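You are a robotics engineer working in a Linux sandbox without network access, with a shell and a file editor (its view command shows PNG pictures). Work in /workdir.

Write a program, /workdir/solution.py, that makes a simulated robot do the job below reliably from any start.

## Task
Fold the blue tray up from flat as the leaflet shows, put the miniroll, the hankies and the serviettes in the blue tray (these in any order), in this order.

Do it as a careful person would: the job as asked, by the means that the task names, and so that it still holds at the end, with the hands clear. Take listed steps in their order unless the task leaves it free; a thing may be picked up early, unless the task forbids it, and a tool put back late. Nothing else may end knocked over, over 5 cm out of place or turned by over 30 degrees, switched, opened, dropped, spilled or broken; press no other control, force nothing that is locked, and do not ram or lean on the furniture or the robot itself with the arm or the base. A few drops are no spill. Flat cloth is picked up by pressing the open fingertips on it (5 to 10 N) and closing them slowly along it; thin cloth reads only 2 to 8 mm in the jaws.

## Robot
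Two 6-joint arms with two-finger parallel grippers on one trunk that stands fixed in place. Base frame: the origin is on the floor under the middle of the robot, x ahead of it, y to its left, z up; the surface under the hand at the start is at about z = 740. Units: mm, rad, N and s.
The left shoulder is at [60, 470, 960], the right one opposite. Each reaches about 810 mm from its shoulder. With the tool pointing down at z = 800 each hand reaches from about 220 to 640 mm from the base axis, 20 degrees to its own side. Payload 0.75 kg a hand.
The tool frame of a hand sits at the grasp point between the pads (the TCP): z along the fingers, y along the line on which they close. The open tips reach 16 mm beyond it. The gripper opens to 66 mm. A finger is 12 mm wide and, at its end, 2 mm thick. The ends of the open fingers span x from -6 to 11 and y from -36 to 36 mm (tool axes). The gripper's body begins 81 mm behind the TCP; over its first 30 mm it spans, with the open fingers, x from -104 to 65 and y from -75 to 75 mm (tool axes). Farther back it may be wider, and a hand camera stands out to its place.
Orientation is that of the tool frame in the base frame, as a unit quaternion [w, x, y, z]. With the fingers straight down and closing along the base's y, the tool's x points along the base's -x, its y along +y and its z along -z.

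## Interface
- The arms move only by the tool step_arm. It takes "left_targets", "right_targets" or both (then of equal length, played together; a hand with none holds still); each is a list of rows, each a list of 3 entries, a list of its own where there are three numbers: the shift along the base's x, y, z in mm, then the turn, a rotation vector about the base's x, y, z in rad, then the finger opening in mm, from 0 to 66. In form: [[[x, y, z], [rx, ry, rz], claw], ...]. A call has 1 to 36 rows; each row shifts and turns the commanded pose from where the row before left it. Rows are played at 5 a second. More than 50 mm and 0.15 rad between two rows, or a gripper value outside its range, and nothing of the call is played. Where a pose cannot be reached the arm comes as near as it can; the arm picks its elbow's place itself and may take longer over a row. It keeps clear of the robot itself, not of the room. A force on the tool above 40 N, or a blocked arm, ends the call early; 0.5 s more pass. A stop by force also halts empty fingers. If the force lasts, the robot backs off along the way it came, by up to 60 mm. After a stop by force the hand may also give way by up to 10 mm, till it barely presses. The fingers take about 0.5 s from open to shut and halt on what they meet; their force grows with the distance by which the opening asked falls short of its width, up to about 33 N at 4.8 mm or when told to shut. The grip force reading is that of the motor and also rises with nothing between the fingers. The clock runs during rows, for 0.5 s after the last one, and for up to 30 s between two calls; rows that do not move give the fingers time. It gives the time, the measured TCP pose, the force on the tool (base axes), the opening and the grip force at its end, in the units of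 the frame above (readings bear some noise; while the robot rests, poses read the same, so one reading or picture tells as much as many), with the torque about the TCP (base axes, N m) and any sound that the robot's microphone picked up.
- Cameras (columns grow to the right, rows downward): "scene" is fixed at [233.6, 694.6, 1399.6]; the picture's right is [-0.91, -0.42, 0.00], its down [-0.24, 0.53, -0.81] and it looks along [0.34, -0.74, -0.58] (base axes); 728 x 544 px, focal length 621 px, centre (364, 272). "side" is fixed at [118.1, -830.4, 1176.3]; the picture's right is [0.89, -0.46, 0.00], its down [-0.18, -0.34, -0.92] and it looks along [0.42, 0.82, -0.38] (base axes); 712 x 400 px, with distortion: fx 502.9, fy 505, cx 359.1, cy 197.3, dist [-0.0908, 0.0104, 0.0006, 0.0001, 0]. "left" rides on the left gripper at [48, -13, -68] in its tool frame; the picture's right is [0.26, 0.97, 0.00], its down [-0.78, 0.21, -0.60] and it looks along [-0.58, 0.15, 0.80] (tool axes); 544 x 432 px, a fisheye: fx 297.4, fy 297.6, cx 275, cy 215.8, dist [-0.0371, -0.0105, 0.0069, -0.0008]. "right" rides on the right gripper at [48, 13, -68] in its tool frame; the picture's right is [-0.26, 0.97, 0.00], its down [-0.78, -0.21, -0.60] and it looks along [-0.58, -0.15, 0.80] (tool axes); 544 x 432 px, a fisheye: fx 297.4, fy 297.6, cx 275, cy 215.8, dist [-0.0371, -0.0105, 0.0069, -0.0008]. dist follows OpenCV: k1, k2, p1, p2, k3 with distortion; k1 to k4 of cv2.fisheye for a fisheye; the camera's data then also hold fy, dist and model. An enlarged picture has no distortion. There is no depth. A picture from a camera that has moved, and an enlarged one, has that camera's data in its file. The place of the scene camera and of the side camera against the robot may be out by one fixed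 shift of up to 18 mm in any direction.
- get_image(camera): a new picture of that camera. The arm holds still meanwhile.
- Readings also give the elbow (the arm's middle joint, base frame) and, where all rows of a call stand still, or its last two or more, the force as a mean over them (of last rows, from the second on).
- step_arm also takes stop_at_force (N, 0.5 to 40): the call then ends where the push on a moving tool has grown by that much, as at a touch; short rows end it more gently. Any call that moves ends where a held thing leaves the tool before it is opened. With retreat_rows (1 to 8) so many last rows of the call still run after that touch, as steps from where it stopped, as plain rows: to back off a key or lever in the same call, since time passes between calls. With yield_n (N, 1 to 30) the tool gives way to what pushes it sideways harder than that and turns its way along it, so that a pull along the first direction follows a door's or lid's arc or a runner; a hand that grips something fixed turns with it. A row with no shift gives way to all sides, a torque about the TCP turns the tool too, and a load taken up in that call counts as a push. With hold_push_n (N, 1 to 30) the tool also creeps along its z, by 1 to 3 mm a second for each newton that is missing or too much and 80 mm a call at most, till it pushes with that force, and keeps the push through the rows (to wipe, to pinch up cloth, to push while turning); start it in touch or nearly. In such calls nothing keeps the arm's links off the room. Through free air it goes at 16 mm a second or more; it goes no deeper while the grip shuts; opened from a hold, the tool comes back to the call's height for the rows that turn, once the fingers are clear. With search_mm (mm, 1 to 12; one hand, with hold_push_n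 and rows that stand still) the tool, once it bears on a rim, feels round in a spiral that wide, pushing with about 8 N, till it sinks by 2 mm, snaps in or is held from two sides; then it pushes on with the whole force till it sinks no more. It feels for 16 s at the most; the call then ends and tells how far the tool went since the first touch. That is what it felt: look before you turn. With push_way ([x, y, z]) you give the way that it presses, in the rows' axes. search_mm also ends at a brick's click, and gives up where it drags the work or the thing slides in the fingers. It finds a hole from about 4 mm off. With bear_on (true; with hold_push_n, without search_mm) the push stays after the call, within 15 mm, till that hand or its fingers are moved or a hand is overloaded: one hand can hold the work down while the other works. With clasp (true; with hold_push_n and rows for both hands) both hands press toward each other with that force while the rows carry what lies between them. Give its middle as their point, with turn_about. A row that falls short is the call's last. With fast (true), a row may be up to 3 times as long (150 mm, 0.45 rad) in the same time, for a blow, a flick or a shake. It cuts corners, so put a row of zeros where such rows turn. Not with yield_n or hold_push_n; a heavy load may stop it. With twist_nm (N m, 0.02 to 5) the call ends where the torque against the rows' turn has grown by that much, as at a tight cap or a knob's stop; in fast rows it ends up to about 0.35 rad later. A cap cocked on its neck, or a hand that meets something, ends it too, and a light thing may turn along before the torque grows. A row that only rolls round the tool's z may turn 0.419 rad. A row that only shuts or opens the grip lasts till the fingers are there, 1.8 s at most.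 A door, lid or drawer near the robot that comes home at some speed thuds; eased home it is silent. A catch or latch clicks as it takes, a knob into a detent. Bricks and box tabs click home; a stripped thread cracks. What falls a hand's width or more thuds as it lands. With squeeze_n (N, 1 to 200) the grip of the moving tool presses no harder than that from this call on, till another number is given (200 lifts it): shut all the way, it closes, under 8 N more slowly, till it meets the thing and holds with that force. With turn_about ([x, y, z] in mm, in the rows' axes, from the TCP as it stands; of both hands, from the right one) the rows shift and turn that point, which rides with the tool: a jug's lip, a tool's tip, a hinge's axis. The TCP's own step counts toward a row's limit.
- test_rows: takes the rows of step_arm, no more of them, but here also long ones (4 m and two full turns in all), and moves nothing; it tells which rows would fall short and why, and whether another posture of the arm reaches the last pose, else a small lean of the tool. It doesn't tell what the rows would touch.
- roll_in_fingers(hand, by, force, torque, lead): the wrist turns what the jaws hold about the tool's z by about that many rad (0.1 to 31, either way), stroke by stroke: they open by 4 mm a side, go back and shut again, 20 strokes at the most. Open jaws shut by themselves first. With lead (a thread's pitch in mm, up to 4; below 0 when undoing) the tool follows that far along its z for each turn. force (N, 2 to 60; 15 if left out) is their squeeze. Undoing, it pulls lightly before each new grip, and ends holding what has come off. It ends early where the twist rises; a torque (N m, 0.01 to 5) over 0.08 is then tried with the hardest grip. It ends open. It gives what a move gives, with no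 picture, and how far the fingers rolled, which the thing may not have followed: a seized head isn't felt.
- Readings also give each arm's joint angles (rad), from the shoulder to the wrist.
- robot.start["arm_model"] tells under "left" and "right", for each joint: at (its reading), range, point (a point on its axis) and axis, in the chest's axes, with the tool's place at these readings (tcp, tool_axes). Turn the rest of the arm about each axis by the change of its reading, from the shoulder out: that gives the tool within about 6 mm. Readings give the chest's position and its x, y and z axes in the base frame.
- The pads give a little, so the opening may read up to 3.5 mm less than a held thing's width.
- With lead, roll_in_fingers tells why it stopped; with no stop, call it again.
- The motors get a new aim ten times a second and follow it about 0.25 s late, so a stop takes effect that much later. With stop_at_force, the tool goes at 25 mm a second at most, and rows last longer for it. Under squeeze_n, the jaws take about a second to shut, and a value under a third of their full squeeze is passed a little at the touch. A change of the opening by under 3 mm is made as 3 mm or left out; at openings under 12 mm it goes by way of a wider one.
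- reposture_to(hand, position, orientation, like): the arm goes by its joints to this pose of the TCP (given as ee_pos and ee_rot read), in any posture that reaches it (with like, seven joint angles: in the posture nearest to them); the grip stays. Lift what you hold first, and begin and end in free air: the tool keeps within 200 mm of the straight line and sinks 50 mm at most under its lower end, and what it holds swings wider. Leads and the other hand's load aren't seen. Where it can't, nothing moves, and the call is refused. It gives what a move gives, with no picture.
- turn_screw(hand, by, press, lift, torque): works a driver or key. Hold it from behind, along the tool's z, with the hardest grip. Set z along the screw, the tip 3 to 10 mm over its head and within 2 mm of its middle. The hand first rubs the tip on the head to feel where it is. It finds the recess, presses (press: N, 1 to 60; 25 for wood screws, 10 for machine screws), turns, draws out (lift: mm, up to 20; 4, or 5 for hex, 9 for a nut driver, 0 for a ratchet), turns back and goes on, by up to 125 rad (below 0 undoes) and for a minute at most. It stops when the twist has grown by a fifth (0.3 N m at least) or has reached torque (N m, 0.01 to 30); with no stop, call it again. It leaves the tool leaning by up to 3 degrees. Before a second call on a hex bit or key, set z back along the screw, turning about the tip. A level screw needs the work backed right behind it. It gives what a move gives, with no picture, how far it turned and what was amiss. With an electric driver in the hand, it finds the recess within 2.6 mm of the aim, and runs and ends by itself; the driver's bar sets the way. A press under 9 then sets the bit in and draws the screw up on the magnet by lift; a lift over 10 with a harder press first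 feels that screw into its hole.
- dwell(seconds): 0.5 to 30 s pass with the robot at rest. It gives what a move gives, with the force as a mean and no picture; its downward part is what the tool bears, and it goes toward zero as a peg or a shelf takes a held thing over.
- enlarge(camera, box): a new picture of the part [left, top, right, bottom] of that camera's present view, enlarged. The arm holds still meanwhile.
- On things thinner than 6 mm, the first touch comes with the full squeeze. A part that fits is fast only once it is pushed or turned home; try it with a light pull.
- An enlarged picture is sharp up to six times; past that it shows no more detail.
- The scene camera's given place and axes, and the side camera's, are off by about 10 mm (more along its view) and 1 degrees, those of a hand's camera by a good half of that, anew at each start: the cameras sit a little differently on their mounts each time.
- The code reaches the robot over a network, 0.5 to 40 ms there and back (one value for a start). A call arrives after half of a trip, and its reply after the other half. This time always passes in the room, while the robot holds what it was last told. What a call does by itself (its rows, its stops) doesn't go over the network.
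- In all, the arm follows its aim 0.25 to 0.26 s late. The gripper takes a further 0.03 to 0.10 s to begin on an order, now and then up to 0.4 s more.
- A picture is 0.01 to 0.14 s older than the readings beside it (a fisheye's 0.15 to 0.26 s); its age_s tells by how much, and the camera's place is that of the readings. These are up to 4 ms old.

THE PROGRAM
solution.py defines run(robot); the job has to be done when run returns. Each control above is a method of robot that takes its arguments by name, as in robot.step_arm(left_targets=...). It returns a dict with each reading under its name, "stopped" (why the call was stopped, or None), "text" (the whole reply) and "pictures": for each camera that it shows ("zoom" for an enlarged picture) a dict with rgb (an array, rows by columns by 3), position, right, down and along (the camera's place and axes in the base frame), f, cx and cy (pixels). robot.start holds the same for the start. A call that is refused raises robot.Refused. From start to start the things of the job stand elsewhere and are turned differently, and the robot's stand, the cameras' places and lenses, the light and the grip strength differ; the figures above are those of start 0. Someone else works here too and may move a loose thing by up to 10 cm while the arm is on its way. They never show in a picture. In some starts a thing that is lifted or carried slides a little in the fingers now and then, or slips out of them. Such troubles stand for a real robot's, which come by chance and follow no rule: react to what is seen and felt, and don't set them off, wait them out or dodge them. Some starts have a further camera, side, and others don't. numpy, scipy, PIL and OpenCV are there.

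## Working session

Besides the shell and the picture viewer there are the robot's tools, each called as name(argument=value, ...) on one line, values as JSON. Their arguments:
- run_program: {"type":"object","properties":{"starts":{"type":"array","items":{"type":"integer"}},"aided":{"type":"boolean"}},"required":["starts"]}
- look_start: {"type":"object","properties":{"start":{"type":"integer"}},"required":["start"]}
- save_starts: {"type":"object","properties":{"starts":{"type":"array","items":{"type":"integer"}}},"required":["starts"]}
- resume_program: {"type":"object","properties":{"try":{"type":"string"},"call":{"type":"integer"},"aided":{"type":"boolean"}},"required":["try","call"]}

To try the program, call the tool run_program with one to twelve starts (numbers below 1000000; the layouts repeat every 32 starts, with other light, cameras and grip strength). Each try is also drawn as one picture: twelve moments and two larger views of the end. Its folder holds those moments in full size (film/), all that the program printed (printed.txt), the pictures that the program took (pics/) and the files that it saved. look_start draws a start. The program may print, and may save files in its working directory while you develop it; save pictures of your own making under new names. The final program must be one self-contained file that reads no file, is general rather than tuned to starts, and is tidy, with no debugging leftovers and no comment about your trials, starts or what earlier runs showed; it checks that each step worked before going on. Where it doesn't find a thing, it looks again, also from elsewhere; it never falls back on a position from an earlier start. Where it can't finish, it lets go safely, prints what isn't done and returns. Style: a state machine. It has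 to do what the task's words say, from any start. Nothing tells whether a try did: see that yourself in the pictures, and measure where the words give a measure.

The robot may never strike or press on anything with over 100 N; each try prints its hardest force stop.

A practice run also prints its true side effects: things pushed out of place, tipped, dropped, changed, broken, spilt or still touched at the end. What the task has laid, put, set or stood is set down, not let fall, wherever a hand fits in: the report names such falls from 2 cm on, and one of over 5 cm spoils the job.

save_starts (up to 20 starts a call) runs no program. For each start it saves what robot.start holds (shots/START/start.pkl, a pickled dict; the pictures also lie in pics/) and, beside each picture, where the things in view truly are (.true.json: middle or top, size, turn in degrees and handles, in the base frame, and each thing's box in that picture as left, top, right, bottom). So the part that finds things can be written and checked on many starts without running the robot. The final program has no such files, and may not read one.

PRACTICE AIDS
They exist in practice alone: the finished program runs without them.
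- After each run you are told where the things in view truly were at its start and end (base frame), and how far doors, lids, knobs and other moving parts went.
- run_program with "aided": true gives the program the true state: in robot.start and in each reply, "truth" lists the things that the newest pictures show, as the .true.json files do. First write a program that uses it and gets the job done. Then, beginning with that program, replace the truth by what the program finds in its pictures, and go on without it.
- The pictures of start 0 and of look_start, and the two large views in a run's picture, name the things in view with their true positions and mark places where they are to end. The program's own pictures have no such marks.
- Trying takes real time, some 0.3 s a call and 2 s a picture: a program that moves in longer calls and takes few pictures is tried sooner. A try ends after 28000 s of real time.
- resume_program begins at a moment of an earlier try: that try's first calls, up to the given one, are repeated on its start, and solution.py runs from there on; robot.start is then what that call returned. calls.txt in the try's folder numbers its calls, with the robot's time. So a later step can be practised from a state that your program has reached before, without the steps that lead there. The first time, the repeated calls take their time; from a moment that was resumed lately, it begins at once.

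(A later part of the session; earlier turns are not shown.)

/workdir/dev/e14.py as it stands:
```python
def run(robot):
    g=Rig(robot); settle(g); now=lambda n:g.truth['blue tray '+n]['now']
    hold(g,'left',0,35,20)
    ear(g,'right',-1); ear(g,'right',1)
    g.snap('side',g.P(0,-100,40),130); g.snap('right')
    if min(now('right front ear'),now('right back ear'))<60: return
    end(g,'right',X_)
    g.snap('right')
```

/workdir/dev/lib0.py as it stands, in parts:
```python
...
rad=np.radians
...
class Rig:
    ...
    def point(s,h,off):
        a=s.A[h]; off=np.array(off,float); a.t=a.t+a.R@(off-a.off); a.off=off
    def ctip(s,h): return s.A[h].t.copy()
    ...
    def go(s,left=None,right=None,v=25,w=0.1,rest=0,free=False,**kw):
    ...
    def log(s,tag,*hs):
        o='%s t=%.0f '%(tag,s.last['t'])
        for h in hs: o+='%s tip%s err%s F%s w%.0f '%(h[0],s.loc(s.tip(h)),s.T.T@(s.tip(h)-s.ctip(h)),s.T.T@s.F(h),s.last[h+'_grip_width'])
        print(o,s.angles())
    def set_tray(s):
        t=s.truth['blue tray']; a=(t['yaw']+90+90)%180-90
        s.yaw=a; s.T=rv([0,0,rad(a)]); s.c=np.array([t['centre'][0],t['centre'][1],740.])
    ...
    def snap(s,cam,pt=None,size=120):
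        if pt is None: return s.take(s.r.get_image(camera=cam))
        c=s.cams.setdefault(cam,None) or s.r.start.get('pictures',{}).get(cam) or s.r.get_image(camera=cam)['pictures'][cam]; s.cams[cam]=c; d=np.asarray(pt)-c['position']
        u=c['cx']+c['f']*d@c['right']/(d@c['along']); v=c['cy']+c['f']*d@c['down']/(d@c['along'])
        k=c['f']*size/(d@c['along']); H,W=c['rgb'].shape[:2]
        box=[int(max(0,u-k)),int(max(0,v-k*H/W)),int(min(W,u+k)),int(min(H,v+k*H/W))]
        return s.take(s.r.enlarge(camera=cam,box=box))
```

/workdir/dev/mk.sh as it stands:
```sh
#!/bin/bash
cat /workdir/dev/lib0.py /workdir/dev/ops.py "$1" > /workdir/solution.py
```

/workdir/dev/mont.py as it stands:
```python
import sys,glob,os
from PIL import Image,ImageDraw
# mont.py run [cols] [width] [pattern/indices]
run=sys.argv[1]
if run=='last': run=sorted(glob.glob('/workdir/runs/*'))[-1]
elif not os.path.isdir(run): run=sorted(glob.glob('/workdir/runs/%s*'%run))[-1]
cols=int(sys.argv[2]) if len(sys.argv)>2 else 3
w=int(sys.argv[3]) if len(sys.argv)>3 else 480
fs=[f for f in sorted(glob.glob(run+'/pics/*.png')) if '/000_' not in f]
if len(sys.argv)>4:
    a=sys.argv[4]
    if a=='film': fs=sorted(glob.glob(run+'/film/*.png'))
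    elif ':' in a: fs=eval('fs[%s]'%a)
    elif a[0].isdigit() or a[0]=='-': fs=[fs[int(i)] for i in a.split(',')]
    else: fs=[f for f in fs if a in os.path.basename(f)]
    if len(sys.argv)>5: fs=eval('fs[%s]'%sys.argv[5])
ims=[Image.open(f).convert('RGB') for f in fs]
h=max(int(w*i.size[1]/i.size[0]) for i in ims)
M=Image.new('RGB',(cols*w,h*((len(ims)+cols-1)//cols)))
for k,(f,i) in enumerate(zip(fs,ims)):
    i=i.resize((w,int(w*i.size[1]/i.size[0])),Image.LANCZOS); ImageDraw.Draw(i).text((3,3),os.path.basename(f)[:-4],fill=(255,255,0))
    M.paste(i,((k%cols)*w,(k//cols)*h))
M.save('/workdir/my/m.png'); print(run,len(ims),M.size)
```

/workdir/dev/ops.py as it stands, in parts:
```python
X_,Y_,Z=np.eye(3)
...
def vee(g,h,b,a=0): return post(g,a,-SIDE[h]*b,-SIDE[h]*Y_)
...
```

View /workdir/my/m.png

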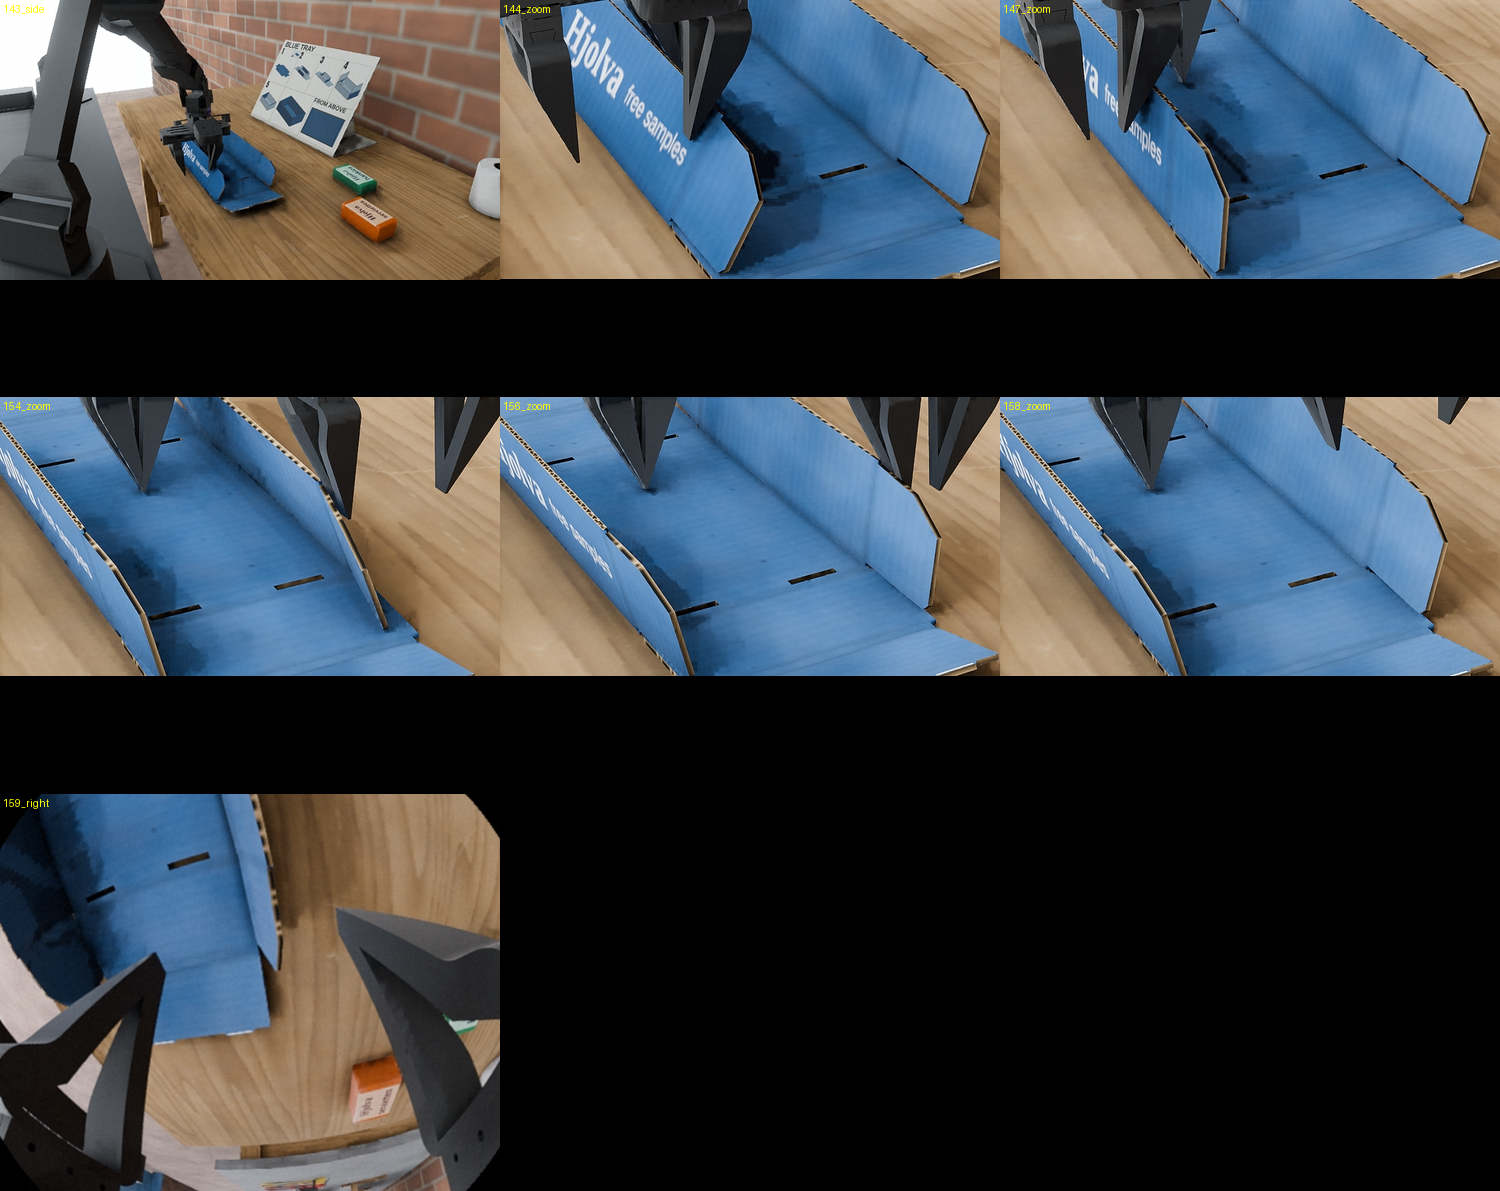

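```bash
cd /workdir && cat >> dev/ops.py <<'E'
def ear(g,h,sx,b=20,r=44,wend=18):
    P=g.P; RR=lambda l:vee(g,h,b,-sx*l); sy=SIDE[h]; sg=np.sign(RR(0)[:,1]@(g.T@X_))*sx
    g.point(h,[0,0,16])
    def wp(X,Y,z,l,w): return (P(sx*X,sy*Y,z)+RR(l)[:,1]*sg*w/2,RR(l),w)
    def at(a,z,l,w,r=r,o=5):
        a=rad(a); return wp(66.5-r*np.sin(a)+o*np.cos(a),105+r*np.cos(a)+o*np.sin(a),z,l,w)
    o=P(sx*104,sy*149,14); t=g.ctip(h); top=max(t[2],830); u=o-RR(20)[:,2]*75
    g.go(**{h:[([t[0],t[1],top],),([u[0],u[1],top],RR(20),0),(u,),(o,)]},v=30,w=.14,free=True); g.log('ear',h)
    g.go(**{h:[at(*x) for x in ((-10,14,20,0),(10,14,20,0),(30,17,20,0))]},v=8); g.log('ear30',h)
    g.go(**{h:[at(*x) for x in ((45,21,16,10),(60,25,10,30),(75,28,4,52))]},v=8); g.log('ear75',h)
    g.go(**{h:[at(*x) for x in ((90,29,0,66),(105,30,0,66),(120,30,0,60))]},v=7); g.log('ear120',h); g.snap('side',P(0,sy*100,40),130)
    g.go(**{h:[at(135,30,0,48,o=4),wp(73-wend,105-r+6,30,0,wend)]},v=4,rest=1); g.log('earend',h); g.snap('side',P(0,sy*100,40),130)
    e=at(75,30,0,66)
    g.go(**{h:[at(130,30,0,52),at(100,30,0,66),e,(e[0]-RR(0)[:,2]*60,)]},v=12); g.log('eared'); g.set_tray()
E
dev/mk.sh dev/e14.py
```

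```text
(no output)
```

resume_program(try="031_start0", call=103, aided=true)

```text
start 0: the program ran to its end; ended at 204 s after 26 calls; force stops 1, the hardest at 40 N; side effects: smp tray is still touched; picture: runs/033_start0/film.png
truly, at the start (base frame, mm): blue tray middle [428.0, -38.0, 741.0], turned -92.0 degrees; miniroll middle [532.0, 359.0, 789.0], turned -37.0 degrees; blue tray inside top [432.0, -38.0, 743.0], turned -92.0 degrees; hankies middle [681.0, -271.0, 753.0], turned 89.0 degrees; serviettes middle [589.0, -413.0, 758.0], turned 93.0 degrees; blue tray left front ear middle [338.0, 101.0, 741.0], turned to 0.0 degrees (shut 90.0, open 0.0); blue tray right wall top middle [421.0, -212.0, 741.0], turned to 0.0 degrees (shut 90.0, open 0.0); blue tray right front ear middle [326.0, -168.0, 741.0], turned to 0.0 degrees (shut 90.0, open 0.0); blue tray right outer wall middle [422.0, -177.0, 741.0], turned to 0.0 degrees (shut 90.0, open 0.0); blue tray left wall top middle [436.0, 137.0, 741.0], turned to 0.0 degrees (shut 90.0, open 0.0); blue tray right inner wall middle [419.0, -247.0, 741.0], turned to 0.0 degrees (shut 90.0, open 0.0); blue tray left outer wall middle [434.0, 102.0, 741.0], turned to 0.0 degrees (shut 90.0, open 0.0); blue tray left inner wall middle [437.0, 171.0, 741.0], turned to 0.0 degrees (shut 90.0, open 0.0); blue tray front wall middle [330.0, -33.0, 741.0], turned to 0.0 degrees (shut 90.0, open 0.0); blue tray right back ear middle [519.0, -176.0, 741.0], turned to 0.0 degrees (shut 90.0, open 0.0); blue tray left back ear middle [531.0, 93.0, 741.0], turned to 0.0 degrees (shut 90.0, open 0.0)
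truly, at the end (base frame, mm): blue tray middle [375.0, -5.0, 741.0], turned -104.0 degrees; miniroll middle [532.0, 359.0, 789.0], turned -37.0 degrees; blue tray inside top [379.0, -6.0, 743.0], turned -104.0 degrees; hankies middle [681.0, -271.0, 753.0], turned 89.0 degrees; serviettes middle [589.0, -413.0, 758.0], turned 93.0 degrees; blue tray back wall middle [448.0, -24.0, 772.0], turned to 75.0 degrees (shut 90.0, open 0.0); blue tray right back ear middle [414.0, -154.0, 771.0], turned to 1.4 degrees (shut 90.0, open 0.0); blue tray front wall middle [300.0, 13.0, 771.0], turned to 70.2 degrees (shut 90.0, open 0.0); blue tray left back ear middle [483.0, 106.0, 770.0], turned to -5.8 degrees (shut 90.0, open 0.0); blue tray left outer wall middle [409.0, 130.0, 742.0], turned to 0.0 degrees (shut 90.0, open 0.0); blue tray left wall top middle [418.0, 164.0, 742.0], turned to 0.1 degrees (shut 90.0, open 0.0); blue tray right front ear middle [303.0, -94.0, 780.0], turned to 93.0 degrees (shut 90.0, open 0.0); blue tray left front ear middle [328.0, 145.0, 768.0], turned to -12.1 degrees (shut 90.0, open 0.0); blue tray right outer wall middle [342.0, -141.0, 742.0], turned to 0.0 degrees (shut 90.0, open 0.0); blue tray right wall top middle [333.0, -175.0, 742.0], turned to 0.4 degrees (shut 90.0, open 0.0); blue tray right inner wall middle [325.0, -207.0, 750.0], turned to 14.4 degrees (shut 90.0, open 0.0)
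truly, parts that move: blue tray left front ear turns from 90 (shut) to 0 (open) degrees: 0 at the start, -12.5 to 0 on the way, -12.1 at the end; blue tray right wall top turns from 90 (shut) to 0 (open) degrees: 0 at the start, 0 to 0.7 on the way, 0.4 at the end; blue tray right front ear turns from 90 (shut) to 0 (open) degrees: 0 at the start, -12.5 to 172 on the way, 93 at the end; blue tray right outer wall turns from 90 (shut) to 0 (open) degrees: 0 at the start, 0 to 0.3 on the way, 0 at the end; blue tray left wall top turns from 90 (shut) to 0 (open) degrees: 0 at the start, 0 to 0.1 on the way, 0.1 at the end; blue tray right inner wall turns from 90 (shut) to 0 (open) degrees: 0 at the start, 0 to 14.4 on the way, 14.4 at the end; blue tray left outer wall turns from 90 (shut) to 0 (open) degrees: 0 at the start, 0 to 0.3 on the way, 0 at the end; blue tray left inner wall turns from 90 (shut) to 0 (open) degrees: 0 at the start, -0.1 to 0 on the way, -0.1 at the end
w 9 (row 9: joint 6 at its end (1 is at the shoulder); short by 28.0 mm and 0.017 rad)
ear t=177 r tip[-110.6 -158.6   40.1] err[0. 0. 0.] F[-2.7 -3.6  3.7] w0  fw=75.6 bw=74.4 lfe=-12.5 lbe=-5.8 rfe=-12.5 rbe~-5.8 riw=14.4 | [406.0, -38.0, 741.0] -94.0 t0
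   !! right hand out of reach, approached as far as the arm can: row 3 (row 3: joint 6 at its end (1 is at the shoulder); short by 7.0 mm and 0.017 rad)
ear30 t=178 r tip[ -99.4 -157.3   28.2] err[0. 0. 0.] F[-3.2 -4.   3.9] w0  fw=75.6 bw=74.4 lfe=-12.5 lbe=-5.8 rfe=-12.5 rbe~-5.8 riw=14.4 | [406.0, -38.0, 741.0] -94.0 t0
ear75 t=181 r tip[ -48.4 -125.1   21.2] err[ 2.9 -3.9 -5. ] F[-4.4 -4.9  3.2] w52  fw=88.3 bw=74.0 lfe=-12.5 lbe=-5.8 rfe=59.9 rbe=-5.8 riw=14.4 | [420.0, -32.0, 741.0] -86.0 t0
ear120 t=183 r tip[-53.1 -90.2  23.6] err[ 2.8 -2.9 -6.4] F[-4.  -6.4  1.9] w60  fw=73.8 bw=74.0 lfe=-12.5 lbe=-5.8 rfe=137.6 rbe~-5.8 riw=14.4 | [420.0, -32.0, 741.0] -86.0 t0
earend t=186 r tip[-51.6 -70.8  24.4] err[12.4 -3.8 -5.6] F[ 1.1 -3.   2.9] w17  fw=71.2 bw=74.0 lfe=-12.4 lbe=-5.8 rfe=172.0 rbe~-5.8 riw=14.4 | [420.0, -32.0, 741.0] -86.0 t0
eared t=188  fw=69.8 bw=74.0 lfe=-12.4 lbe=-5.8 rfe=93.5 rbe~-5.8 riw=14.4 | [420.0, -32.0, 741.0] -86.0 t0
   !! right hand out of reach, approached as far as the arm can: row 9 (row 9: joint 2 at its end (1 is at the shoulder); short by 6.0 mm and 0.017 rad)
ear t=191 r tip[ 118.9 -176.1   91.5] err[0. 0. 0.] F[-18.1  -5.    4.9] w0  fw=69.8 bw=74.0 lfe=-12.3 lbe=-5.8 rfe=93.5 rbe=-5.8 riw=14.4 | [420.0, -32.0, 741.0] -86.0 t0
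ear30 t=195 r tip[  54.3 -162.     1.1] err[  5.5 -16.4 -15.9] F[17.1  2.1  0.5] w0  fw=70.2 bw=80.8 lfe=-12.1 lbe=-5.8 rfe=93.4 rbe=11.0 riw=14.4 | [414.0, -33.0, 741.0] -90.0 t0
   !! stopped in row 1 (left hand): the force on the tool passed its limit at 40 N (the readings are from after the stop); the commanded pose is now the measured one
ear75 t=196 r tip[  53.3 -161.4    4.5] err[0. 0. 0.] F[-10.2  -3.    1.7] w10  fw=70.2 bw=78.8 lfe=-12.1 lbe=-5.8 rfe=93.3 rbe=2.3 riw=14.4 | [407.0, -31.0, 741.0] -93.0 t0
ear120 t=199 r tip[ 55.1 -96.9  23.5] err[-0.8 -9.6 -6.5] F[-9.2 -6.3  1.9] w60  fw=70.2 bw=79.6 lfe=-12.1 lbe=-5.8 rfe=93.0 riw=14.4 | [380.0, -7.0, 741.0] -102.0 t0
earend t=201 r tip[ 62.5 -71.5  22.5] err[-1.5 -4.5 -7.5] F[-9.  -5.4  0.8] w18  fw=70.2 bw=75.0 lfe=-12.1 lbe=-5.8 rfe=93.0 riw=14.4 | [379.0, -5.0, 741.0] -102.0 t0
eared t=204  fw=70.2 bw=75.0 lfe=-12.1 lbe=-5.8 rfe=93.0 riw=14.4 | [375.0, -5.0, 741.0] -104.0 t0
```

```bash
cd /workdir && head -12 $(ls -d runs/* | tail -1)/printed.txt | cut -c1-200; python3 dev/mont.py last 4 380 1:
```

```text
hold t=167 l tip[-0.3 35.   2.9] err[-0.3 -0.   0.8] F[ 1.9 -4.1 20.8] w0  fw=75.6 bw=74.4 lfe=-12.5 lbe=-5.8 rfe~-12.5 rbe=-5.8 riw=14.4 | [406.0, -39.0, 741.0] -94.0 t0
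   !! right hand out of reach, approached as far as the arm can: row 9 (row 9: joint 6 at its end (1 is at the shoulder); short by 28.0 mm and 0.017 rad)
ear t=177 r tip[-110.6 -158.6   40.1] err[0. 0. 0.] F[-2.7 -3.6  3.7] w0  fw=75.6 bw=74.4 lfe=-12.5 lbe=-5.8 rfe=-12.5 rbe~-5.8 riw=14.4 | [406.0, -38.0, 741.0] -94.0 t0
   !! right hand out of reach, approached as far as the arm can: row 3 (row 3: joint 6 at its end (1 is at the shoulder); short by 7.0 mm and 0.017 rad)
ear30 t=178 r tip[ -99.4 -157.3   28.2] err[0. 0. 0.] F[-3.2 -4.   3.9] w0  fw=75.6 bw=74.4 lfe=-12.5 lbe=-5.8 rfe=-12.5 rbe~-5.8 riw=14.4 | [406.0, -38.0, 741.0] -94.0 t0
ear75 t=181 r tip[ -48.4 -125.1   21.2] err[ 2.9 -3.9 -5. ] F[-4.4 -4.9  3.2] w52  fw=88.3 bw=74.0 lfe=-12.5 lbe=-5.8 rfe=59.9 rbe=-5.8 riw=14.4 | [420.0, -32.0, 741.0] -86.0 t0
ear120 t=183 r tip[-53.1 -90.2  23.6] err[ 2.8 -2.9 -6.4] F[-4.  -6.4  1.9] w60  fw=73.8 bw=74.0 lfe=-12.5 lbe=-5.8 rfe=137.6 rbe~-5.8 riw=14.4 | [420.0, -32.0, 741.0] -86.0 t0
earend t=186 r tip[-51.6 -70.8  24.4] err[12.4 -3.8 -5.6] F[ 1.1 -3.   2.9] w17  fw=71.2 bw=74.0 lfe=-12.4 lbe=-5.8 rfe=172.0 rbe~-5.8 riw=14.4 | [420.0, -32.0, 741.0] -86.0 t0
eared t=188  fw=69.8 bw=74.0 lfe=-12.4 lbe=-5.8 rfe=93.5 rbe~-5.8 riw=14.4 | [420.0, -32.0, 741.0] -86.0 t0
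   !! right hand out of reach, approached as far as the arm can: row 9 (row 9: joint 2 at its end (1 is at the shoulder); short by 6.0 mm and 0.017 rad)
ear t=191 r tip[ 118.9 -176.1   91.5] err[0. 0. 0.] F[-18.1  -5.    4.9] w0  fw=69.8 bw=74.0 lfe=-12.3 lbe=-5.8 rfe=93.5 rbe=-5.8 riw=14.4 | [420.0, -32.0, 741.0] -86.0 t0
ear30 t=195 r tip[  54.3 -162.     1.1] err[  5.5 -16.4 -15.9] F[17.1  2.1  0.5] w0  fw=70.2 bw=80.8 lfe=-12.1 lbe=-5.8 rfe=93.4 rbe=11.0 riw=14.4 | [414.0, -33.0, 741.0] -90.0 t0
/workdir/runs/033_start0 7 (1520, 602)
```

View /workdir/my/m.png

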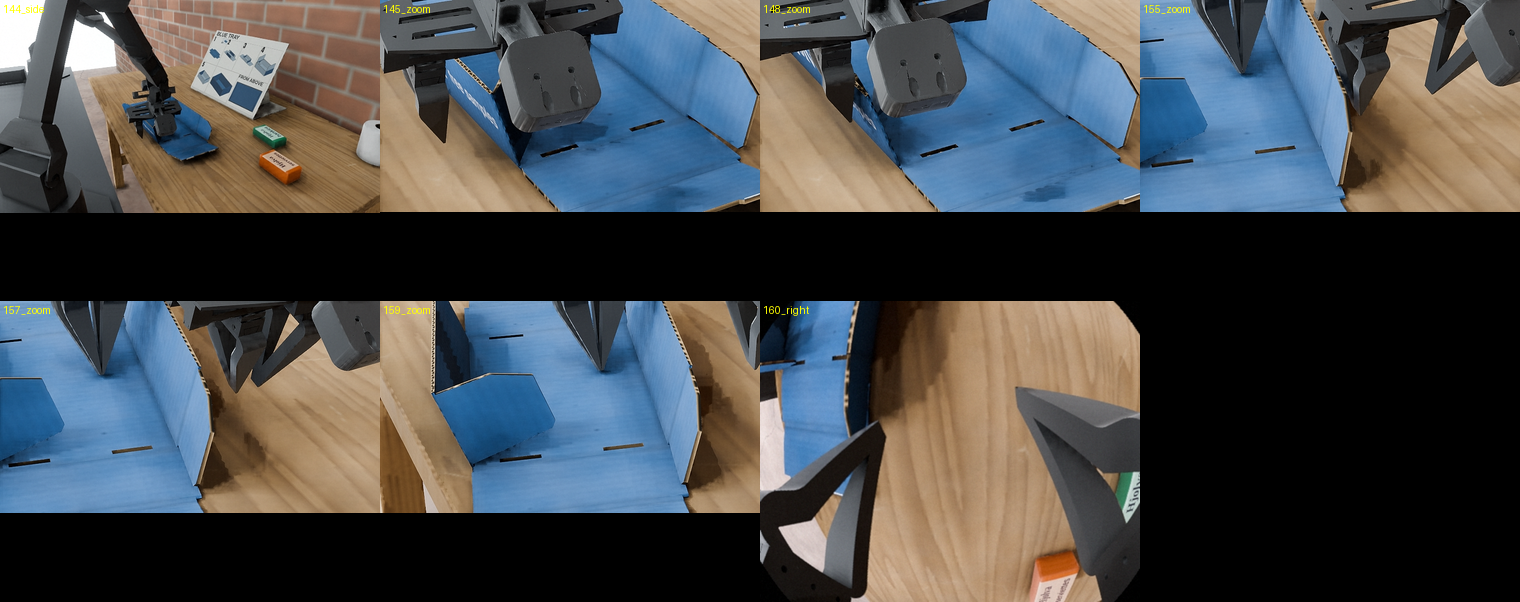

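```bash
cd /workdir; ls; ls dev; ls runs | tail -40
```

```text
dev
my
pics
runs
shots
solution.py
start0
e1.py
e10.py
e11.py
e12.py
e13.py
e14.py
e2.py
e3.py
e4.py
e5.py
e6.py
e7.py
e8.py
e9.py
geo.py
hull.py
id.py
id2.py
kin.py
lay.py
lib0.py
mk.sh
mont.py
ops.py
003_start0
004_start0
005_start0
006_start0
007_start0
008_start0
009_start0
010_start0
011_start0
012_start0
013_start0
014_start0
015_start0
016_start0
017_start0
018_start0
019_start0
020_start0
021_start0
022_start0
023_start0
024_start0
025_start0
026_start0
027_start0
027_start32
027_start64
027_start96
028_start32
029_start0
030_start0
031_start0
032_start0
033_start0
```

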